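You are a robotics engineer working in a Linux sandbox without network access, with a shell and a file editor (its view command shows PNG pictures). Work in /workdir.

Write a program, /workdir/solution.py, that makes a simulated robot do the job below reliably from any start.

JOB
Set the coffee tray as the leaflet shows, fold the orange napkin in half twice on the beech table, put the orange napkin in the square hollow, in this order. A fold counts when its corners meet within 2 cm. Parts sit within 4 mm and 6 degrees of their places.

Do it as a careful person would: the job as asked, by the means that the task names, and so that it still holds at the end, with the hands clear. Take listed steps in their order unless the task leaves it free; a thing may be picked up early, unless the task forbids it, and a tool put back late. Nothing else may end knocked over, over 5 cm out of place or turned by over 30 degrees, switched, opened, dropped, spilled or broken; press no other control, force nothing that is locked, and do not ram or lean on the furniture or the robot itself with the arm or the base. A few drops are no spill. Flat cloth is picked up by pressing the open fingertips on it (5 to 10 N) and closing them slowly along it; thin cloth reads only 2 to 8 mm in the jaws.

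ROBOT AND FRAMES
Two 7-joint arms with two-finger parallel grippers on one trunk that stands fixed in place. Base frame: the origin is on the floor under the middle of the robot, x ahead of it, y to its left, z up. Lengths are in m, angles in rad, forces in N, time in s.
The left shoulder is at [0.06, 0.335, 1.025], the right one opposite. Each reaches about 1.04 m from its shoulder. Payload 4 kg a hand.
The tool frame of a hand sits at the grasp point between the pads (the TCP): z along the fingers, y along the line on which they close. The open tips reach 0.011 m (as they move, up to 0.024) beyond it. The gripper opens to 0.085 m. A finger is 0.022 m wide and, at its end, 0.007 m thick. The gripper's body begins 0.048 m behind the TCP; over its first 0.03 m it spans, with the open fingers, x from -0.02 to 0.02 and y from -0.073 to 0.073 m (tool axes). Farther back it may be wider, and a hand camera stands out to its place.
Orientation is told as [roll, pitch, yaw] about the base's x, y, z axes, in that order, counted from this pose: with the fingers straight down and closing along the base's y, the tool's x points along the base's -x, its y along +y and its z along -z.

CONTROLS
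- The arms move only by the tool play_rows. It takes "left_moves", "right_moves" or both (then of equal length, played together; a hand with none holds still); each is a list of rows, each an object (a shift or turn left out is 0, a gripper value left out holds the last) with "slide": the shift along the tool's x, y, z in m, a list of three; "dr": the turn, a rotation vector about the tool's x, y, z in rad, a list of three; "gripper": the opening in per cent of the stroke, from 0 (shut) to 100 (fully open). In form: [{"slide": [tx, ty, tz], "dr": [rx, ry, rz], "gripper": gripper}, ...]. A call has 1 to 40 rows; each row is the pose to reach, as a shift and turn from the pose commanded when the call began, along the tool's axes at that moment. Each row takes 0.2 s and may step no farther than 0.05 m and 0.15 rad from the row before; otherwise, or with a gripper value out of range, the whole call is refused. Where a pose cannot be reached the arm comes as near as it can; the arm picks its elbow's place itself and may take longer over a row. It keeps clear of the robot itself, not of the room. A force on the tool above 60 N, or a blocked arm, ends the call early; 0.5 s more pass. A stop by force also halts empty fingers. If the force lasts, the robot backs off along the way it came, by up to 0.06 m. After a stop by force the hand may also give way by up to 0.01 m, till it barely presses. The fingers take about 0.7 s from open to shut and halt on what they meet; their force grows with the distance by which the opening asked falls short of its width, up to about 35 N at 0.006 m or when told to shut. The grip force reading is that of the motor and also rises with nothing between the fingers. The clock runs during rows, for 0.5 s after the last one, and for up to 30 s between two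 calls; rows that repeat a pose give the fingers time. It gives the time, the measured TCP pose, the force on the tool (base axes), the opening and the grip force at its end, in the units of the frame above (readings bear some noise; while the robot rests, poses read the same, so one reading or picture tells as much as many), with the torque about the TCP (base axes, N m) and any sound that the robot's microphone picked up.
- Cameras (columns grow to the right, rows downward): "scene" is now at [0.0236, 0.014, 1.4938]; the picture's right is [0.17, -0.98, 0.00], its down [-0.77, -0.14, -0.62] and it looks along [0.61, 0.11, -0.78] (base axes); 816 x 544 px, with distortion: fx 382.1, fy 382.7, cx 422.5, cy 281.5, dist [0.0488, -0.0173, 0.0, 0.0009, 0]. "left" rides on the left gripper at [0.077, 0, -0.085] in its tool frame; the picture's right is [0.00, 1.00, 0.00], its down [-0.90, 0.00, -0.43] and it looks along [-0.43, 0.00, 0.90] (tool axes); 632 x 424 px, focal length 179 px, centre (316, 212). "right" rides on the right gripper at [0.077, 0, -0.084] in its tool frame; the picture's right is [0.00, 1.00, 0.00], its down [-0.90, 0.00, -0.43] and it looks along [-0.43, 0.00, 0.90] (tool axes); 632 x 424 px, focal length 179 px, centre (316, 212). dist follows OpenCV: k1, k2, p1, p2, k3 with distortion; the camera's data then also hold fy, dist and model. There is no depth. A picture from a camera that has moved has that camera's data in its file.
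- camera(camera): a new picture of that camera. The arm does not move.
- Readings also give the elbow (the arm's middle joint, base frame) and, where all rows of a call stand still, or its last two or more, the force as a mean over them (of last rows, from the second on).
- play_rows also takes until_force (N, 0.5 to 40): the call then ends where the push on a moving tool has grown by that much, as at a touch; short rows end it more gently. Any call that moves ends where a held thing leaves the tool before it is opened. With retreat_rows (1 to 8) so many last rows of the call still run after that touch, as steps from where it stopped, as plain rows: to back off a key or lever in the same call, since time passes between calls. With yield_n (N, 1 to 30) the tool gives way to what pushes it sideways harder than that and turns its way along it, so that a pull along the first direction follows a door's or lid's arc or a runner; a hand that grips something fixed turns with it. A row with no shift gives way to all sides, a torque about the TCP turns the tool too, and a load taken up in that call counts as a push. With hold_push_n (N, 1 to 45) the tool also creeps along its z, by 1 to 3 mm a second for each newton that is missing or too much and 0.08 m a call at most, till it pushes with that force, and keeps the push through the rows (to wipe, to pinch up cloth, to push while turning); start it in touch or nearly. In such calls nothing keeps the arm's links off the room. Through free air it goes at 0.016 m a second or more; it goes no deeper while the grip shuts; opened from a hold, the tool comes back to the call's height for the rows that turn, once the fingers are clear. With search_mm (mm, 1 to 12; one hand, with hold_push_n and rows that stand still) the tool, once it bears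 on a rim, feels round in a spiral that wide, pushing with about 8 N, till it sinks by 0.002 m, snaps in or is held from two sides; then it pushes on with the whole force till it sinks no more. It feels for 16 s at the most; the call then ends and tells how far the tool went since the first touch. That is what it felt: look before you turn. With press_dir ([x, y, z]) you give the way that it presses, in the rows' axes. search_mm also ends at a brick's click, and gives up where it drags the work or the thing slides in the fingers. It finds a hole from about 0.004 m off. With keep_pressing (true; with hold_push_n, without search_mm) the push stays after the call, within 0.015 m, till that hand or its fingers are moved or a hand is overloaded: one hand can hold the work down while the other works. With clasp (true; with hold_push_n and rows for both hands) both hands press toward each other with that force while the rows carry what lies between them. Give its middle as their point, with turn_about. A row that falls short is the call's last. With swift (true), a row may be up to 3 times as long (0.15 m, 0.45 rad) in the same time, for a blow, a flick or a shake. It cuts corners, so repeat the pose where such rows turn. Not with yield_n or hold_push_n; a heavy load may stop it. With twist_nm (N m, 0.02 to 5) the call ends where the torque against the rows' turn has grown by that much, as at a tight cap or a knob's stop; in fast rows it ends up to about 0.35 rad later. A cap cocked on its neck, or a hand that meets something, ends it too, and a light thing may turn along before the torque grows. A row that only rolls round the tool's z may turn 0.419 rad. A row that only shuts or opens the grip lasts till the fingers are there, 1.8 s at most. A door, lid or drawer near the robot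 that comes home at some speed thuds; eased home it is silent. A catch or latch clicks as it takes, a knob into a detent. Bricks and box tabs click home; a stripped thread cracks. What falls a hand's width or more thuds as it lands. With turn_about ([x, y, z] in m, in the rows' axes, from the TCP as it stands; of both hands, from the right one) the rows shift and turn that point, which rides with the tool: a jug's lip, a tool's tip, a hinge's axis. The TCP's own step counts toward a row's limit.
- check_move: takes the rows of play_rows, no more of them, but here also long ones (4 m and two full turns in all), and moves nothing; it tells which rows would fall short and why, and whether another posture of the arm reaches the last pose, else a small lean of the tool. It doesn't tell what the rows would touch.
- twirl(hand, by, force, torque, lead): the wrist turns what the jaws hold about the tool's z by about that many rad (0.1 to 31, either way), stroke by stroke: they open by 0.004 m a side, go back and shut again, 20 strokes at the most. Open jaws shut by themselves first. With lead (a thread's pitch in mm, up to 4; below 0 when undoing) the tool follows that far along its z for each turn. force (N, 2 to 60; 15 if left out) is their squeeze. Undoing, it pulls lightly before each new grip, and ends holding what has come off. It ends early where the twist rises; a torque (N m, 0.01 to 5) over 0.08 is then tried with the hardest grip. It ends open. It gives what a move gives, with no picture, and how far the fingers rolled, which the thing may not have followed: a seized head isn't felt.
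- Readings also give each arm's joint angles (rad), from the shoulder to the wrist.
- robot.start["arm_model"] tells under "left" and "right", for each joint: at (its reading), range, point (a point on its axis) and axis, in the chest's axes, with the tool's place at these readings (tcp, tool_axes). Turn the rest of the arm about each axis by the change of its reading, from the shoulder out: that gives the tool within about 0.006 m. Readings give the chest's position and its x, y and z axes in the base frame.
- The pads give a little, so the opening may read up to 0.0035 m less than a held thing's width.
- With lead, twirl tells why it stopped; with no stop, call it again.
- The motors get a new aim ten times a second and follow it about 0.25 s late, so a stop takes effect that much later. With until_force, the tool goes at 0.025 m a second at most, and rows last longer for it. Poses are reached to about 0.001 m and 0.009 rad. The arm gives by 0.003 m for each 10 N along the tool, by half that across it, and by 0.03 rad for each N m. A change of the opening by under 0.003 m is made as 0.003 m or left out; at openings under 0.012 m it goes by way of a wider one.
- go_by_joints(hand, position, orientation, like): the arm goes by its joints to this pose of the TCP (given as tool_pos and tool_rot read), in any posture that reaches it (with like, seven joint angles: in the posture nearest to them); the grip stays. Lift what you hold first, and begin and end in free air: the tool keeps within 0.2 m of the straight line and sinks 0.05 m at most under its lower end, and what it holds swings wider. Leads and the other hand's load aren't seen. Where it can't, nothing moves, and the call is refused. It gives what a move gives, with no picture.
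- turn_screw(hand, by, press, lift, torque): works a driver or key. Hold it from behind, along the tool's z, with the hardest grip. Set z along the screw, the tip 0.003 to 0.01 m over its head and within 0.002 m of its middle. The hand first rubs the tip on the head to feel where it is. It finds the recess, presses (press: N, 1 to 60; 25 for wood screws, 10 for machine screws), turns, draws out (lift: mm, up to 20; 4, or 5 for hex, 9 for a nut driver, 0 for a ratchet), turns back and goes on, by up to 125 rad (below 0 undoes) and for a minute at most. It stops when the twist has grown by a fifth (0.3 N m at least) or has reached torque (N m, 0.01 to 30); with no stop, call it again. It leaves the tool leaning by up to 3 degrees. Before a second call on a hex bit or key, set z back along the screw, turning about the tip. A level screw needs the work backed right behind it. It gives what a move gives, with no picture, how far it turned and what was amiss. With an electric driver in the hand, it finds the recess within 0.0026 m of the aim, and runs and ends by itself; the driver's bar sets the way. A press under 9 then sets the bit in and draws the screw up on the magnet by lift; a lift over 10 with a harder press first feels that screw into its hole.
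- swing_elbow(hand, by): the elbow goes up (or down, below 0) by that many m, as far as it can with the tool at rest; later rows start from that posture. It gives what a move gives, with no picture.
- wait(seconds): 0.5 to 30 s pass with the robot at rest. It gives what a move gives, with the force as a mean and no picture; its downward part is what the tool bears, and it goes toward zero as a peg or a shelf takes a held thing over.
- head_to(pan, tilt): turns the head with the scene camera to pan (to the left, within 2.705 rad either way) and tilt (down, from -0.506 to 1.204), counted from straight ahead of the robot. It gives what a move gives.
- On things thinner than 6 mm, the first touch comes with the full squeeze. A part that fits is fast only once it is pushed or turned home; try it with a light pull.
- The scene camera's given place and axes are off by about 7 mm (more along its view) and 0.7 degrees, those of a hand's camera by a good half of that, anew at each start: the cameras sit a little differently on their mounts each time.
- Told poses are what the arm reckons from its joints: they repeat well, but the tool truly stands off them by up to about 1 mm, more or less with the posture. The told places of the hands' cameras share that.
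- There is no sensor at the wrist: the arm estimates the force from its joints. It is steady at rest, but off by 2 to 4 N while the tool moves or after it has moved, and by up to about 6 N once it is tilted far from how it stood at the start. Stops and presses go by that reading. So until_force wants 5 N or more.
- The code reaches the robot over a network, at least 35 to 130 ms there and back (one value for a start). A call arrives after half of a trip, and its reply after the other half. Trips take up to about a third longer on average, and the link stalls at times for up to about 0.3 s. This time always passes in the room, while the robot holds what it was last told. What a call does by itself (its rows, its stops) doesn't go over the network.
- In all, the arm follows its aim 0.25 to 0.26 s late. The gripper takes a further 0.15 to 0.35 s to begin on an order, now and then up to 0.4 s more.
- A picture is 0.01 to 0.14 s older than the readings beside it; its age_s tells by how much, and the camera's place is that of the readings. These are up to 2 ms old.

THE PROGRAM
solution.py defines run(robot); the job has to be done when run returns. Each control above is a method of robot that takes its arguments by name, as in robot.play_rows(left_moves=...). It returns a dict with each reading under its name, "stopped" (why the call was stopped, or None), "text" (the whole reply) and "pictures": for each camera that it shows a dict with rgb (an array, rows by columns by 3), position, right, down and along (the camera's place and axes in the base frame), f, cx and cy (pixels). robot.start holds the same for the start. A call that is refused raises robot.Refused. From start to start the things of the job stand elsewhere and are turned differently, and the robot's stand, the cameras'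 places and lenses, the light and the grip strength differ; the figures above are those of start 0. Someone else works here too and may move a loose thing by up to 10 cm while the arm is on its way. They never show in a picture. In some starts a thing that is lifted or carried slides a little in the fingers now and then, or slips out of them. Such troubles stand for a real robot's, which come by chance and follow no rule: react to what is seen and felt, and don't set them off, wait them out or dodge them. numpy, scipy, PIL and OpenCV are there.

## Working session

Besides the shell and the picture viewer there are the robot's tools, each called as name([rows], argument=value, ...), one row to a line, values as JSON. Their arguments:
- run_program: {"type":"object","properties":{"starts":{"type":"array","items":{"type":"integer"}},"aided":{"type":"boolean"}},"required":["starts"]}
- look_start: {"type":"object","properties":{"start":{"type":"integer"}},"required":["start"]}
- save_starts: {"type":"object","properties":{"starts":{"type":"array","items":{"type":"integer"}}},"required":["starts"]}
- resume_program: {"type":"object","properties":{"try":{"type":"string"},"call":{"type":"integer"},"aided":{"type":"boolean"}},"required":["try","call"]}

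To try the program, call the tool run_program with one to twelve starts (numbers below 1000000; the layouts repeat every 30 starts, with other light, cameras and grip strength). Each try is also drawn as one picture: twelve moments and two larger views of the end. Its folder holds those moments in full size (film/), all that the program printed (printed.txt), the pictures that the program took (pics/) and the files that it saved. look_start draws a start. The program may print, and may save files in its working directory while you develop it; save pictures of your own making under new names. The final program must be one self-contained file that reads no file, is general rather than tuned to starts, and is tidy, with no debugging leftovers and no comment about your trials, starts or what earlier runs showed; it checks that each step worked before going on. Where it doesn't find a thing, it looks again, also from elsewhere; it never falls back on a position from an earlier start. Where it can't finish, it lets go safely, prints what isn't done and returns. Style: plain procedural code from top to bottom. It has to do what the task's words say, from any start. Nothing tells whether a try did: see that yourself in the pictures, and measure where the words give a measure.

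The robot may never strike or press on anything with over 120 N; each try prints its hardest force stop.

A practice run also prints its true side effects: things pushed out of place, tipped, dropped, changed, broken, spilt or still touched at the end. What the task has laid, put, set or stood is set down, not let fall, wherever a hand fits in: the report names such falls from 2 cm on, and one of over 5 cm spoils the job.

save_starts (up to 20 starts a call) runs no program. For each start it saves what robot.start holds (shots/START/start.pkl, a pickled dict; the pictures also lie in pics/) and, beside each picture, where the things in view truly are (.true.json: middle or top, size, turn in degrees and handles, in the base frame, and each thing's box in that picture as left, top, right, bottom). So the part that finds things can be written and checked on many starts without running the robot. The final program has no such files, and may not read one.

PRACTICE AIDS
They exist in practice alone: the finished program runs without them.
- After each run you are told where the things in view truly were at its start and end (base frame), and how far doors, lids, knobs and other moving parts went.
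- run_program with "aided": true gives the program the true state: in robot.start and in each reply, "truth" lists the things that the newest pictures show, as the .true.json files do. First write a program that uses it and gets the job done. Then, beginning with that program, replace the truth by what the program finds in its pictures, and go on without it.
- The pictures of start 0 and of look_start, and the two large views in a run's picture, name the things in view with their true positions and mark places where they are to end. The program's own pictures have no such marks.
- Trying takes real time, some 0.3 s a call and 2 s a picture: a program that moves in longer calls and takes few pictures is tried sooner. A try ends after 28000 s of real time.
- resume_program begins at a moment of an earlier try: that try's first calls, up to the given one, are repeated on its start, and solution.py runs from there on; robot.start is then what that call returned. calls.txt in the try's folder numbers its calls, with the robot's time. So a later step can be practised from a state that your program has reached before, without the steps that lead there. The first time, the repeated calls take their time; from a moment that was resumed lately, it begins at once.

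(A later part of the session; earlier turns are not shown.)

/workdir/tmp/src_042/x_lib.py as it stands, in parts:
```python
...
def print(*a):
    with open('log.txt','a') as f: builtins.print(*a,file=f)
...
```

run_program(starts=[112,113,114,115,116,117,118,119,120,121,122,123])

```text
start 112: the program ran to its end; ended at 1031 s after 559 calls; force stops 0; side effects: none; picture: runs/045_start112/film.png
truly, at the start (base frame, m): copper cup holder middle [0.642, 0.318, 0.763], turned -58.0 degrees; porcelain cup middle [0.616, 0.411, 0.765], turned -90.0 degrees; copper dome middle [0.726, 0.325, 0.763], turned -90.0 degrees; teal tumbler middle [0.736, 0.408, 0.781], turned -90.0 degrees; brass sweet dish middle [0.752, 0.49, 0.761], turned -90.0 degrees; pink sweet middle [0.602, 0.491, 0.752], turned -90.0 degrees; brass dish lid middle [0.677, 0.491, 0.76], turned -90.0 degrees; orange napkin middle [0.699, 0.086, 0.762], its own corners [[0.697, 0.058, 0.74], [0.782, 0.091, 0.741], [0.612, 0.102, 0.767], [0.596, 0.051, 0.741]], 21% lying open; beech table top [0.88, 0.08, 0.74], turned -90.0 degrees; square hollow top [0.632, -0.22, 0.748], turned -90.0 degrees; blue cup tray middle [0.676, 0.406, 0.747], turned -90.0 degrees; walnut coffee tray middle [0.68, -0.22, 0.748], turned -90.0 degrees
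truly, at the end (base frame, m): copper cup holder middle [0.777, -0.154, 0.767], turned -114.0 degrees; porcelain cup middle [0.778, -0.154, 0.783], turned -145.0 degrees; copper dome middle [0.778, -0.154, 0.817], turned -147.0 degrees; teal tumbler middle [0.777, -0.215, 0.785], turned -107.0 degrees; brass sweet dish middle [0.778, -0.282, 0.765], turned -146.0 degrees; brass dish lid middle [0.778, -0.281, 0.792], turned -154.0 degrees; orange napkin middle [0.632, -0.221, 0.751], its own corners [[0.563, -0.288, 0.751], [0.559, -0.282, 0.751], [0.561, -0.293, 0.75], [0.562, -0.295, 0.749]], 26% lying open; beech table top [0.88, 0.08, 0.74], turned -90.0 degrees; square hollow top [0.632, -0.22, 0.748], turned -90.0 degrees; blue cup tray middle [0.676, 0.406, 0.747], turned -90.0 degrees; tomato mill crank middle [0.38, -0.848, 0.937], turned to 0.0 degrees (shut 0.0, open 360.0); walnut coffee tray middle [0.68, -0.22, 0.748], turned -90.0 degrees
truly, parts that move: tomato mill crank turns from 0 (shut) to 360 (open) degrees: 0 at the start, 0 to 0 on the way, 0 at the end
Done: setting the coffee tray
Done: folding the napkin twice
Done: putting the napkin in the square hollow

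start 113: the program ran to its end; ended at 1128 s after 599 calls; force stops 0; side effects: none; picture: runs/045_start113/film.png
truly, at the start (base frame, m): copper cup holder middle [0.633, 0.367, 0.763], turned 33.0 degrees; porcelain cup middle [0.615, 0.446, 0.765], turned -87.0 degrees; copper dome middle [0.729, 0.367, 0.763], turned -87.0 degrees; teal tumbler middle [0.735, 0.45, 0.781], turned -87.0 degrees; brass sweet dish middle [0.746, 0.533, 0.761], turned -87.0 degrees; pink sweet middle [0.596, 0.525, 0.752], turned -87.0 degrees; brass dish lid middle [0.671, 0.529, 0.76], turned -87.0 degrees; orange napkin middle [0.586, 0.159, 0.761], its own corners [[0.585, 0.134, 0.741], [0.676, 0.193, 0.742], [0.563, 0.102, 0.754], [0.481, 0.129, 0.741]], 20% lying open; beech table top [0.88, 0.13, 0.74], turned -90.0 degrees; square hollow top [0.632, -0.17, 0.748], turned -90.0 degrees; blue cup tray middle [0.675, 0.444, 0.747], turned -87.0 degrees; walnut coffee tray middle [0.68, -0.17, 0.748], turned -90.0 degrees
truly, at the end (base frame, m): copper cup holder middle [0.779, -0.104, 0.767], turned -55.0 degrees; porcelain cup middle [0.779, -0.103, 0.783], turned -139.0 degrees; copper dome middle [0.779, -0.102, 0.817], turned -164.0 degrees; teal tumbler middle [0.779, -0.166, 0.785], turned -102.0 degrees; brass sweet dish middle [0.778, -0.233, 0.765], turned -159.0 degrees; brass dish lid middle [0.778, -0.234, 0.792], turned -148.0 degrees; orange napkin middle [0.629, -0.177, 0.752], its own corners [[0.557, -0.247, 0.751], [0.562, -0.247, 0.759], [0.56, -0.245, 0.755], [0.557, -0.241, 0.755]], 27% lying open; beech table top [0.88, 0.13, 0.74], turned -90.0 degrees; square hollow top [0.632, -0.17, 0.748], turned -90.0 degrees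; blue cup tray middle [0.675, 0.444, 0.747], turned -87.0 degrees; tomato mill crank middle [0.38, -0.798, 0.937], turned to 0.0 degrees (shut 0.0, open 360.0)
truly, parts that move: tomato mill crank turns from 0 (shut) to 360 (open) degrees: 0 at the start, 0 to 0 on the way, 0 at the end
Done: setting the coffee tray
Done: folding the napkin twice
Done: putting the napkin in the square hollow

start 114: the program ran to its end; ended at 1022 s after 570 calls; force stops 0; side effects: none; picture: runs/045_start114/film.png
truly, at the start (base frame, m): copper cup holder middle [0.621, 0.369, 0.763], turned -90.0 degrees; porcelain cup middle [0.666, 0.447, 0.765], turned -48.0 degrees; copper dome middle [0.731, 0.368, 0.763], turned -90.0 degrees; teal tumbler middle [0.741, 0.451, 0.781], turned -90.0 degrees; brass sweet dish middle [0.757, 0.533, 0.761], turned -90.0 degrees; pink sweet middle [0.607, 0.534, 0.752], turned -90.0 degrees; brass dish lid middle [0.682, 0.533, 0.76], turned -90.0 degrees; orange napkin middle [0.669, 0.107, 0.757], its own corners [[0.667, 0.117, 0.741], [0.766, 0.147, 0.741], [0.647, 0.075, 0.774], [0.539, 0.095, 0.741]], 23% lying open; beech table top [0.88, 0.13, 0.74], turned -90.0 degrees; square hollow top [0.632, -0.17, 0.748], turned -90.0 degrees; walnut coffee tray middle [0.68, -0.17, 0.748], turned -90.0 degrees; blue cup tray middle [0.681, 0.448, 0.747], turned -90.0 degrees
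truly, at the end (base frame, m): copper cup holder middle [0.778, -0.104, 0.767], turned 169.0 degrees; porcelain cup middle [0.778, -0.104, 0.783], turned -96.0 degrees; copper dome middle [0.778, -0.104, 0.817], turned -166.0 degrees; teal tumbler middle [0.779, -0.167, 0.785], turned -110.0 degrees; brass sweet dish middle [0.779, -0.233, 0.765], turned -171.0 degrees; brass dish lid middle [0.779, -0.233, 0.792], turned -152.0 degrees; orange napkin middle [0.634, -0.17, 0.751], its own corners [[0.562, -0.241, 0.751], [0.566, -0.233, 0.752], [0.562, -0.241, 0.749], [0.56, -0.236, 0.751]], 27% lying open; beech table top [0.88, 0.13, 0.74], turned -90.0 degrees; square hollow top [0.632, -0.17, 0.748], turned -90.0 degrees; blue cup tray middle [0.681, 0.448, 0.747], turned -90.0 degrees; tomato mill crank middle [0.38, -0.798, 0.937], turned to 0.0 degrees (shut 0.0, open 360.0)
truly, parts that move: tomato mill crank turns from 0 (shut) to 360 (open) degrees: 0 at the start, 0 to 0 on the way, 0 at the end
Done: setting the coffee tray
Done: folding the napkin twice
Done: putting the napkin in the square hollow

start 115: the program ran to its end; ended at 1532 s after 791 calls; force stops 0; side effects: none; picture: runs/045_start115/film.png
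truly, at the start (base frame, m): copper cup holder middle [0.604, 0.371, 0.763], turned 109.0 degrees; porcelain cup middle [0.611, 0.446, 0.765], turned -83.0 degrees; copper dome middle [0.731, 0.376, 0.763], turned -83.0 degrees; teal tumbler middle [0.731, 0.459, 0.781], turned -83.0 degrees; brass sweet dish middle [0.735, 0.543, 0.761], turned -83.0 degrees; pink sweet middle [0.586, 0.524, 0.752], turned -83.0 degrees; brass dish lid middle [0.661, 0.533, 0.76], turned -83.0 degrees; orange napkin middle [0.696, 0.071, 0.757], its own corners [[0.694, 0.088, 0.741], [0.796, 0.086, 0.742], [0.605, 0.053, 0.767], [0.579, 0.073, 0.741]], 20% lying open; beech table top [0.88, 0.13, 0.74], turned -90.0 degrees; square hollow top [0.632, -0.17, 0.748], turned -90.0 degrees; blue cup tray middle [0.672, 0.449, 0.747], turned -83.0 degrees; walnut coffee tray middle [0.68, -0.17, 0.748], turned -90.0 degrees
truly, at the end (base frame, m): copper cup holder middle [0.778, -0.104, 0.767], turned 16.0 degrees; porcelain cup middle [0.778, -0.103, 0.783], turned -139.0 degrees; copper dome middle [0.778, -0.103, 0.817], turned -166.0 degrees; teal tumbler middle [0.777, -0.167, 0.785], turned -102.0 degrees; brass sweet dish middle [0.779, -0.232, 0.765], turned -153.0 degrees; brass dish lid middle [0.778, -0.232, 0.792], turned -150.0 degrees; orange napkin middle [0.629, -0.172, 0.751], its own corners [[0.561, -0.244, 0.753], [0.56, -0.241, 0.75], [0.565, -0.244, 0.762], [0.562, -0.24, 0.756]], 27% lying open; beech table top [0.88, 0.13, 0.74], turned -90.0 degrees; square hollow top [0.632, -0.17, 0.748], turned -90.0 degrees; blue cup tray middle [0.672, 0.449, 0.747], turned -83.0 degrees; tomato mill crank middle [0.38, -0.798, 0.937], turned to 0.0 degrees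 (shut 0.0, open 360.0)
truly, parts that move: tomato mill crank turns from 0 (shut) to 360 (open) degrees: 0 at the start, 0 to 0 on the way, 0 at the end
Done: setting the coffee tray
Done: folding the napkin twice
Done: putting the napkin in the square hollow

start 116: the program ran to its end; ended at 2840 s after 1430 calls; force stops 6, the hardest at 68 N; side effects: none; picture: runs/045_start116/film.png
truly, at the start (base frame, m): copper cup holder middle [0.631, 0.476, 0.763], turned -78.0 degrees; porcelain cup middle [0.613, 0.559, 0.765], turned -78.0 degrees; copper dome middle [0.739, 0.499, 0.763], turned -78.0 degrees; teal tumbler middle [0.731, 0.583, 0.781], turned -78.0 degrees; brass sweet dish middle [0.728, 0.666, 0.761], turned -78.0 degrees; pink sweet middle [0.581, 0.634, 0.752], turned -78.0 degrees; brass dish lid middle [0.655, 0.65, 0.76], turned -78.0 degrees; orange napkin middle [0.651, 0.265, 0.757], its own corners [[0.65, 0.302, 0.741], [0.756, 0.312, 0.745], [0.686, 0.195, 0.741], [0.541, 0.295, 0.741]], 22% lying open; beech table top [0.88, 0.23, 0.74], turned -90.0 degrees; square hollow top [0.632, -0.07, 0.748], turned -90.0 degrees; blue cup tray middle [0.673, 0.567, 0.747], turned -78.0 degrees
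truly, at the end (base frame, m): copper cup holder middle [0.829, -0.053, 0.767], turned -172.0 degrees; porcelain cup middle [0.83, -0.053, 0.783], turned -150.0 degrees; copper dome middle [0.831, -0.054, 0.817], turned -175.0 degrees; teal tumbler middle [0.822, -0.113, 0.785], turned -111.0 degrees; brass sweet dish middle [0.816, -0.179, 0.765], turned -132.0 degrees; brass dish lid middle [0.816, -0.178, 0.792], turned -157.0 degrees; orange napkin middle [0.679, -0.103, 0.752], its own corners [[0.6, -0.165, 0.749], [0.613, -0.165, 0.759], [0.604, -0.165, 0.76], [0.614, -0.15, 0.75]], 26% lying open; beech table top [0.88, 0.23, 0.74], turned -90.0 degrees; square hollow top [0.677, -0.103, 0.748], turned -96.0 degrees; tomato mill crank middle [0.38, -0.698, 0.937], turned to 0.0 degrees (shut 0.0, open 360.0); blue cup tray middle [0.673, 0.567, 0.747], turned -78.0 degrees
truly, parts that move: tomato mill crank turns from 0 (shut) to 360 (open) degrees: 0 at the start, 0 to 0 on the way, 0 at the end
Done: setting the coffee tray
Done: folding the napkin twice
Done: putting the napkin in the square hollow

start 117: the program ran to its end; ended at 1167 s after 620 calls; force stops 0; side effects: none; picture: runs/045_start117/film.png
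truly, at the start (base frame, m): copper cup holder middle [0.623, 0.378, 0.763], turned -83.0 degrees; porcelain cup middle [0.613, 0.462, 0.765], turned -83.0 degrees; copper dome middle [0.732, 0.392, 0.763], turned -83.0 degrees; teal tumbler middle [0.732, 0.475, 0.781], turned -83.0 degrees; brass sweet dish middle [0.736, 0.558, 0.761], turned -83.0 degrees; pink sweet middle [0.588, 0.54, 0.752], turned -83.0 degrees; brass dish lid middle [0.662, 0.549, 0.76], turned -83.0 degrees; orange napkin middle [0.707, 0.159, 0.76], its own corners [[0.704, 0.156, 0.741], [0.81, 0.18, 0.742], [0.731, 0.11, 0.773], [0.585, 0.132, 0.744]], 21% lying open; beech table top [0.88, 0.13, 0.74], turned -90.0 degrees; square hollow top [0.632, -0.17, 0.748], turned -90.0 degrees; blue cup tray middle [0.673, 0.465, 0.747], turned -83.0 degrees
truly, at the end (base frame, m): copper cup holder middle [0.778, -0.104, 0.767], turned -144.0 degrees; porcelain cup middle [0.778, -0.103, 0.783], turned -128.0 degrees; copper dome middle [0.777, -0.104, 0.817], turned -168.0 degrees; teal tumbler middle [0.779, -0.166, 0.785], turned -99.0 degrees; brass sweet dish middle [0.779, -0.232, 0.765], turned -145.0 degrees; brass dish lid middle [0.779, -0.232, 0.792], turned -146.0 degrees; orange napkin middle [0.629, -0.166, 0.751], its own corners [[0.558, -0.234, 0.754], [0.563, -0.236, 0.761], [0.559, -0.239, 0.749], [0.561, -0.238, 0.752]], 26% lying open; beech table top [0.88, 0.13, 0.74], turned -90.0 degrees; square hollow top [0.632, -0.17, 0.748], turned -90.0 degrees; blue cup tray middle [0.673, 0.465, 0.747], turned -83.0 degrees; tomato mill crank middle [0.38, -0.797, 0.937], turned to 0.0 degrees (shut 0.0, open 360.0)
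truly, parts that move: tomato mill crank turns from 0 (shut) to 360 (open) degrees: 0 at the start, 0 to 0 on the way, 0 at the end
Done: setting the coffee tray
Done: folding the napkin twice
Done: putting the napkin in the square hollow

start 118: the program ran to its end; ended at 1195 s after 652 calls; force stops 1, the hardest at 60 N; side effects: none; picture: runs/045_start118/film.png
truly, at the start (base frame, m): copper cup holder middle [0.615, 0.371, 0.763], turned -93.0 degrees; porcelain cup middle [0.601, 0.46, 0.765], turned 116.0 degrees; copper dome middle [0.724, 0.365, 0.763], turned -93.0 degrees; teal tumbler middle [0.739, 0.448, 0.781], turned -93.0 degrees; brass sweet dish middle [0.758, 0.529, 0.761], turned -93.0 degrees; pink sweet middle [0.608, 0.536, 0.752], turned -93.0 degrees; brass dish lid middle [0.683, 0.533, 0.76], turned -93.0 degrees; orange napkin middle [0.7, 0.167, 0.762], its own corners [[0.696, 0.154, 0.741], [0.803, 0.187, 0.741], [0.712, 0.148, 0.792], [0.596, 0.162, 0.741]], 20% lying open; beech table top [0.88, 0.13, 0.74], turned -90.0 degrees; square hollow top [0.632, -0.17, 0.748], turned -90.0 degrees; blue cup tray middle [0.678, 0.448, 0.747], turned -93.0 degrees; walnut coffee tray middle [0.68, -0.17, 0.748], turned -90.0 degrees
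truly, at the end (base frame, m): copper cup holder middle [0.778, -0.103, 0.767], turned -163.0 degrees; porcelain cup middle [0.777, -0.103, 0.783], turned 64.0 degrees; copper dome middle [0.778, -0.104, 0.817], turned -164.0 degrees; teal tumbler middle [0.779, -0.167, 0.785], turned -107.0 degrees; brass sweet dish middle [0.778, -0.232, 0.765], turned -145.0 degrees; brass dish lid middle [0.778, -0.232, 0.792], turned -154.0 degrees; orange napkin middle [0.636, -0.163, 0.751], its own corners [[0.581, -0.243, 0.755], [0.565, -0.22, 0.754], [0.575, -0.242, 0.757], [0.564, -0.24, 0.749]], 27% lying open; beech table top [0.88, 0.13, 0.74], turned -90.0 degrees; square hollow top [0.632, -0.17, 0.748], turned -90.0 degrees; blue cup tray middle [0.678, 0.448, 0.747], turned -93.0 degrees; tomato mill crank middle [0.38, -0.797, 0.937], turned to 0.0 degrees (shut 0.0, open 360.0)
truly, parts that move: tomato mill crank turns from 0 (shut) to 360 (open) degrees: 0 at the start, 0 to 0 on the way, 0 at the end
Done: setting the coffee tray
Done: folding the napkin twice
Done: putting the napkin in the square hollow

start 119: the program ran to its end; ended at 1467 s after 748 calls; force stops 0; side effects: none; picture: runs/045_start119/film.png
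truly, at the start (base frame, m): copper cup holder middle [0.631, 0.377, 0.763], turned -83.0 degrees; porcelain cup middle [0.665, 0.475, 0.765], turned -90.0 degrees; copper dome middle [0.74, 0.39, 0.763], turned -83.0 degrees; teal tumbler middle [0.741, 0.474, 0.781], turned -83.0 degrees; brass sweet dish middle [0.746, 0.557, 0.761], turned -83.0 degrees; pink sweet middle [0.597, 0.54, 0.752], turned -83.0 degrees; brass dish lid middle [0.672, 0.548, 0.76], turned -83.0 degrees; orange napkin middle [0.714, 0.069, 0.76], its own corners [[0.7, 0.077, 0.74], [0.795, 0.102, 0.741], [0.724, 0.037, 0.756], [0.585, 0.052, 0.741]], 21% lying open; beech table top [0.88, 0.13, 0.74], turned -90.0 degrees; square hollow top [0.632, -0.17, 0.748], turned -90.0 degrees
truly, at the end (base frame, m): copper cup holder middle [0.778, -0.104, 0.767], turned -126.0 degrees; porcelain cup middle [0.778, -0.104, 0.783], turned -147.0 degrees; copper dome middle [0.778, -0.104, 0.817], turned -168.0 degrees; teal tumbler middle [0.777, -0.167, 0.785], turned -104.0 degrees; brass sweet dish middle [0.779, -0.232, 0.765], turned -132.0 degrees; brass dish lid middle [0.778, -0.231, 0.792], turned -145.0 degrees; orange napkin middle [0.636, -0.167, 0.751], its own corners [[0.569, -0.24, 0.756], [0.571, -0.215, 0.751], [0.567, -0.24, 0.751], [0.564, -0.236, 0.749]], 27% lying open; beech table top [0.88, 0.13, 0.74], turned -90.0 degrees; square hollow top [0.632, -0.17, 0.748], turned -90.0 degrees; blue cup tray middle [0.682, 0.464, 0.747], turned -83.0 degrees; tomato mill crank middle [0.38, -0.798, 0.937], turned to 0.0 degrees (shut 0.0, open 360.0)
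truly, parts that move: tomato mill crank turns from 0 (shut) to 360 (open) degrees: 0 at the start, 0 to 0 on the way, 0 at the end
Done: setting the coffee tray
Done: folding the napkin twice
Done: putting the napkin in the square hollow

start 120: the program ran to its end; ended at 1110 s after 598 calls; force stops 0; side effects: none; picture: runs/045_start120/film.png
truly, at the start (base frame, m): copper cup holder middle [0.625, 0.382, 0.763], turned -91.0 degrees; porcelain cup middle [0.626, 0.467, 0.765], turned -91.0 degrees; copper dome middle [0.735, 0.38, 0.763], turned -91.0 degrees; teal tumbler middle [0.746, 0.463, 0.781], turned -91.0 degrees; brass sweet dish middle [0.762, 0.545, 0.761], turned -91.0 degrees; pink sweet middle [0.612, 0.547, 0.752], turned -91.0 degrees; brass dish lid middle [0.687, 0.546, 0.76], turned -91.0 degrees; orange napkin middle [0.672, 0.165, 0.762], its own corners [[0.668, 0.162, 0.74], [0.771, 0.199, 0.741], [0.711, 0.128, 0.783], [0.547, 0.16, 0.741]], 22% lying open; beech table top [0.88, 0.13, 0.74], turned -90.0 degrees; square hollow top [0.632, -0.17, 0.748], turned -90.0 degrees; blue cup tray middle [0.686, 0.461, 0.747], turned -91.0 degrees
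truly, at the end (base frame, m): copper cup holder middle [0.778, -0.103, 0.767], turned -165.0 degrees; porcelain cup middle [0.777, -0.102, 0.783], turned -144.0 degrees; copper dome middle [0.777, -0.103, 0.817], turned -169.0 degrees; teal tumbler middle [0.778, -0.166, 0.785], turned -106.0 degrees; brass sweet dish middle [0.779, -0.232, 0.765], turned -168.0 degrees; brass dish lid middle [0.778, -0.232, 0.792], turned -153.0 degrees; orange napkin middle [0.629, -0.172, 0.751], its own corners [[0.557, -0.238, 0.75], [0.558, -0.237, 0.75], [0.556, -0.241, 0.749], [0.564, -0.241, 0.76]], 27% lying open; beech table top [0.88, 0.13, 0.74], turned -90.0 degrees; square hollow top [0.632, -0.17, 0.748], turned -90.0 degrees; blue cup tray middle [0.686, 0.461, 0.747], turned -91.0 degrees; tomato mill crank middle [0.38, -0.797, 0.937], turned to 0.0 degrees (shut 0.0, open 360.0)
truly, parts that move: tomato mill crank turns from 0 (shut) to 360 (open) degrees: 0 at the start, 0 to 0 on the way, 0 at the end
Done: setting the coffee tray
Done: folding the napkin twice
Done: putting the napkin in the square hollow

start 121: the program ran to its end; ended at 948 s after 532 calls; force stops 0; side effects: none; picture: runs/045_start121/film.png
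truly, at the start (base frame, m): copper cup holder middle [0.619, 0.381, 0.763], turned -87.0 degrees; porcelain cup middle [0.65, 0.452, 0.765], turned 81.0 degrees; copper dome middle [0.729, 0.387, 0.763], turned -87.0 degrees; teal tumbler middle [0.734, 0.47, 0.781], turned -87.0 degrees; brass sweet dish middle [0.745, 0.553, 0.761], turned -87.0 degrees; pink sweet middle [0.596, 0.545, 0.752], turned -87.0 degrees; brass dish lid middle [0.67, 0.549, 0.76], turned -87.0 degrees; orange napkin middle [0.709, 0.152, 0.763], its own corners [[0.713, 0.152, 0.74], [0.816, 0.185, 0.743], [0.745, 0.146, 0.79], [0.585, 0.168, 0.741]], 19% lying open; beech table top [0.88, 0.13, 0.74], turned -90.0 degrees; square hollow top [0.632, -0.17, 0.748], turned -90.0 degrees
truly, at the end (base frame, m): copper cup holder middle [0.779, -0.104, 0.767], turned 167.0 degrees; porcelain cup middle [0.779, -0.104, 0.783], turned 33.0 degrees; copper dome middle [0.779, -0.104, 0.817], turned -141.0 degrees; teal tumbler middle [0.778, -0.166, 0.785], turned -109.0 degrees; brass sweet dish middle [0.778, -0.232, 0.765], turned -178.0 degrees; brass dish lid middle [0.777, -0.232, 0.792], turned -154.0 degrees; orange napkin middle [0.633, -0.172, 0.751], its own corners [[0.562, -0.239, 0.752], [0.561, -0.24, 0.751], [0.557, -0.237, 0.751], [0.563, -0.241, 0.749]], 27% lying open; beech table top [0.88, 0.13, 0.74], turned -90.0 degrees; square hollow top [0.632, -0.17, 0.748], turned -90.0 degrees; blue cup tray middle [0.675, 0.464, 0.747], turned -87.0 degrees; tomato mill crank middle [0.38, -0.798, 0.937], turned to 0.0 degrees (shut 0.0, open 360.0)
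truly, parts that move: tomato mill crank turns from 0 (shut) to 360 (open) degrees: 0 at the start, 0 to 0 on the way, 0 at the end
Done: setting the coffee tray
Done: folding the napkin twice
Done: putting the napkin in the square hollow

start 122: the program ran to its end; ended at 527 s after 363 calls; force stops 0; side effects: none; picture: runs/045_start122/film.png
truly, at the start (base frame, m): copper cup holder middle [0.606, 0.363, 0.763], turned -94.0 degrees; porcelain cup middle [0.612, 0.448, 0.765], turned -94.0 degrees; copper dome middle [0.716, 0.355, 0.763], turned -94.0 degrees; teal tumbler middle [0.732, 0.437, 0.781], turned -94.0 degrees; brass sweet dish middle [0.753, 0.518, 0.761], turned -94.0 degrees; pink sweet middle [0.603, 0.529, 0.752], turned -94.0 degrees; brass dish lid middle [0.678, 0.523, 0.76], turned -94.0 degrees; orange napkin middle [0.673, 0.07, 0.759], its own corners [[0.665, 0.058, 0.741], [0.778, 0.088, 0.742], [0.651, 0.01, 0.741], [0.572, 0.044, 0.741]], 20% lying open; beech table top [0.88, 0.13, 0.74], turned -90.0 degrees; square hollow top [0.632, -0.17, 0.748], turned -90.0 degrees; walnut coffee tray middle [0.68, -0.17, 0.748], turned -90.0 degrees; blue cup tray middle [0.672, 0.438, 0.747], turned -94.0 degrees
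truly, at the end (base frame, m): copper cup holder middle [0.778, -0.105, 0.767], turned -122.0 degrees; porcelain cup middle [0.779, -0.105, 0.783], turned -148.0 degrees; copper dome middle [0.779, -0.106, 0.817], turned -125.0 degrees; teal tumbler middle [0.778, -0.166, 0.785], turned -111.0 degrees; brass sweet dish middle [0.778, -0.233, 0.765], turned -148.0 degrees; pink sweet middle [0.593, -0.145, 0.756], turned 175.0 degrees; brass dish lid middle [0.678, 0.523, 0.76], turned -94.0 degrees; orange napkin middle [0.673, 0.07, 0.759], its own corners [[0.665, 0.058, 0.741], [0.778, 0.088, 0.742], [0.651, 0.01, 0.741], [0.572, 0.044, 0.741]], 20% lying open; beech table top [0.88, 0.13, 0.74], turned -90.0 degrees; square hollow top [0.632, -0.17, 0.748], turned -90.0 degrees; blue cup tray middle [0.672, 0.439, 0.747], turned -94.0 degrees; tomato mill crank middle [0.38, -0.798, 0.937], turned to 0.0 degrees (shut 0.0, open 360.0)
truly, parts that move: tomato mill crank turns from 0 (shut) to 360 (open) degrees: 0 at the start, 0 to 0 on the way, 0 at the end
Not in its place on the tray: the sweet
Not in its place on the tray: the lid
Not done: setting the coffee tray
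Not done: folding the napkin twice
Not done: putting the napkin in the square hollow

start 123: the program ran to its end; ended at 916 s after 840 calls; force stops 0; side effects: none; picture: runs/045_start123/film.png
truly, at the start (base frame, m): copper cup holder middle [0.579, -0.339, 0.763], turned 73.0 degrees; porcelain cup middle [0.614, -0.254, 0.765], turned -133.0 degrees; copper dome middle [0.636, -0.391, 0.763], turned -133.0 degrees; teal tumbler middle [0.7, -0.338, 0.781], turned -133.0 degrees; brass sweet dish middle [0.767, -0.288, 0.761], turned -133.0 degrees; pink sweet middle [0.658, -0.185, 0.752], turned -133.0 degrees; brass dish lid middle [0.713, -0.237, 0.76], turned -133.0 degrees; orange napkin middle [0.418, -0.575, 0.761], its own corners [[0.41, -0.58, 0.744], [0.501, -0.63, 0.742], [0.35, -0.576, 0.765], [0.296, -0.519, 0.741]], 24% lying open; beech table top [0.573, -0.672, 0.74], turned -135.0 degrees; square hollow top [0.185, -0.709, 0.748], turned -135.0 degrees
truly, at the end (base frame, m): copper cup holder middle [0.45, -0.367, 0.759], turned 30.0 degrees; porcelain cup middle [0.614, -0.254, 0.765], turned -133.0 degrees; copper dome middle [0.636, -0.391, 0.763], turned -133.0 degrees; teal tumbler middle [0.7, -0.338, 0.781], turned -133.0 degrees; brass sweet dish middle [0.767, -0.288, 0.761], turned -133.0 degrees; pink sweet middle [0.658, -0.185, 0.752], turned -133.0 degrees; brass dish lid middle [0.713, -0.237, 0.76], turned -133.0 degrees; orange napkin middle [0.418, -0.575, 0.761], its own corners [[0.41, -0.58, 0.744], [0.501, -0.63, 0.742], [0.35, -0.576, 0.765], [0.296, -0.519, 0.741]], 24% lying open; beech table top [0.573, -0.672, 0.74], turned -135.0 degrees; square hollow top [0.185,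 -0.709, 0.748], turned -135.0 degrees; walnut coffee tray middle [0.219, -0.743, 0.748], turned -135.0 degrees
Not in its place on the tray: the holder
Not in its place on the tray: the cup
Not in its place on the tray: the dome
Not in its place on the tray: the tumbler
Not in its place on the tray: the dish
Not in its place on the tray: the sweet
Not in its place on the tray: the lid
Not done: setting the coffee tray
Not done: folding the napkin twice
Not done: putting the napkin in the square hollow
```

```bash
cd /workdir && python3 - <<'E'
import numpy as np
C={112:[[0.563,-0.288,0.751],[0.559,-0.282,0.751],[0.561,-0.293,0.75],[0.562,-0.295,0.749]],
113:[[0.557,-0.247,0.751],[0.562,-0.247,0.759],[0.56,-0.245,0.755],[0.557,-0.241,0.755]],
114:[[0.562,-0.241,0.751],[0.566,-0.233,0.752],[0.562,-0.241,0.749],[0.56,-0.236,0.751]],
115:[[0.561,-0.244,0.753],[0.56,-0.241,0.75],[0.565,-0.244,0.762],[0.562,-0.24,0.756]],
116:[[0.6,-0.165,0.749],[0.613,-0.165,0.759],[0.604,-0.165,0.76],[0.614,-0.15,0.75]],
117:[[0.558,-0.234,0.754],[0.563,-0.236,0.761],[0.559,-0.239,0.749],[0.561,-0.238,0.752]],
118:[[0.581,-0.243,0.755],[0.565,-0.22,0.754],[0.575,-0.242,0.757],[0.564,-0.24,0.749]],
119:[[0.569,-0.24,0.756],[0.571,-0.215,0.751],[0.567,-0.24,0.751],[0.564,-0.236,0.749]],
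120:[[0.557,-0.238,0.75],[0.558,-0.237,0.75],[0.556,-0.241,0.749],[0.564,-0.241,0.76]],
121:[[0.562,-0.239,0.752],[0.561,-0.24,0.751],[0.557,-0.237,0.751],[0.563,-0.241,0.749]]}
for k,c in C.items():
    c=np.array(c); d=c[:,None]-c; print(k,(1000*np.linalg.norm(d,axis=-1).max()).round(1),(1000*np.linalg.norm(d[...,:2],axis=-1).max()).round(1))
E
for s in 116 118 119 122 123; do echo $s $(ls runs/045_start$s/pics | grep png | tail -60 | sed 's/_left.png/L/; s/_right.png/R/' | tr '\n' ' '); done; sed -n 318,345p src/b_things.py; ls -l --time-style=full-iso runs/045_start*/printed.txt | awk '{print $7,$9}'
```

```text
112 13.5 13.3
113 9.4 7.8
114 9.4 8.9
115 13.3 5.8
116 20.6 20.5
117 13.0 5.4
118 28.0 28.0
119 25.6 25.3
120 13.6 8.0
121 7.5 7.2
116 633L 640L 642R 649L 651R 659L 661R 668L 670R 677L 679R 696L 698R 705L 707R 715L 717R 733L 735R 738L 740R 750L 752R 759L 761R 786R 789R 795L 797R 810L 813L 820L 822R 829L 831R 838L 840R 848L 850R 872R 875R 881L 883R 896L 899L 906L 908R 915L 917R 924L 926R 949R 952R 955R 961L 963R 983L 986L 992L 994R
118 362R 365R 368R 371R 374R 378R 381R 384R 388L 390R 403L 406L 412L 414R 432L 439L 441R 454L 457L 464L 466R 474L 476R 493L 495R 505L 507R 532R 535R 538R 541R 548L 550R 562L 565L 573L 575R 582L 584R 601L 603R 612L 614R 622L 624R 631L 633R 650L 652R 661L 663R 665R 688R 690R 693R 697R 700R 703R 706R 709R
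119 459R 469L 471R 478L 480R 497L 499R 509L 511R 519L 521R 528L 530R 547L 549R 559L 561R 568L 570R 578L 580R 597L 599R 602L 604R 613L 615R 623L 625R 632L 634R 651L 653R 662L 664R 672L 674R 681L 683R 700L 702R 711L 713R 720L 722R 730L 732R 748L 750R 760L 762R 764R 787R 789R 792R 795R 798R 801R 804R 807R
122 112R 123R 126R 131L 137L 144L 147L 150L 154L 159L 166L 170L 173L 176L 182L 193R 197R 201R 204R 207R 212R 216R 225R 229R 233L 239L 250R 255R 259R 268R 271R 276L 281L 293R 299R 302R 309R 315R 322R 325R 329L 335L 347R 351R 354R 357R 360R 364R 368L 371R 374R 377L 382R 385R 388L 391R 394R 397L 400R 403R
123 532R 537R 540R 546R 552R 559R 565R 571R 577R 583R 593R 598R 601R 607R 613R 620R 626R 632R 638R 644R 654R 659R 662R 668R 674R 680R 686R 693R 699R 705R 714R 719R 723R 729R 735R 741R 747R 753R 759R 765R 775R 780R 783R 789R 795R 801R 808R 814R 820R 826R 835R 840R 844R 850R 856R 862R 868R 874R 880R 886R

def find_fallen(views, name, spots):
    """Look for a part at these spots in all the ways in which it may lie. Gives its place and how sure that is."""
    found = []
    for spot in spots:
        steps = ground_height(spot + SECTIONS[name][1, 0] * ring(16))
        found.append(settle_part(views, name, (spot, LEVEL)))
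        for tilt in LYING_TILTS[name] + (0.3,) * bool(np.ptp(steps) > 0):
            poses = [resting(name, spot, turn(tilt * hinge)) for hinge in ring(1 if tilt > 3 else 20)]
            place, _ = best_of(best_shift(views[0], lambda eye: part_outline(name, eye), place, 0.018, 0.002)
                               for place in poses)
            place, score = settle_part(views, name, place, ANY_WAY)
            found.append((place, score - 0.12))
    place, score = best_of((place, score * (placed(place, part_middle(name))[0] > 0.005)) for place, score in found)
    if name == "sweet" and abs(place[1][2, 2]) > 0.7 and shows_crumbs(views, place) != (place[1][2, 2] > 0):
        place = placed(place, 2 * part_middle(name)), place[1] @ turn([np.pi, 0.0, 0.0])
    return place, score
05:58:42.252722751 runs/045_start112/printed.txt
06:02:47.771915940 runs/045_start113/printed.txt
05:55:12.563964560 runs/045_start114/printed.txt
06:18:20.253528883 runs/045_start115/printed.txt
07:34:26.793436324 runs/045_start116/printed.txt
06:03:29.661526932 runs/045_start117/printed.txt
06:05:12.083480660 runs/045_start118/printed.txt
06:13:04.481552845 runs/045_start119/printed.txt
06:00:58.659246167 runs/045_start120/printed.txt
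05:53:53.278986821 runs/045_start121/printed.txt
05:30:01.542683105 runs/045_start122/printed.txt
05:46:28.690126700 runs/045_start123/printed.txt
```

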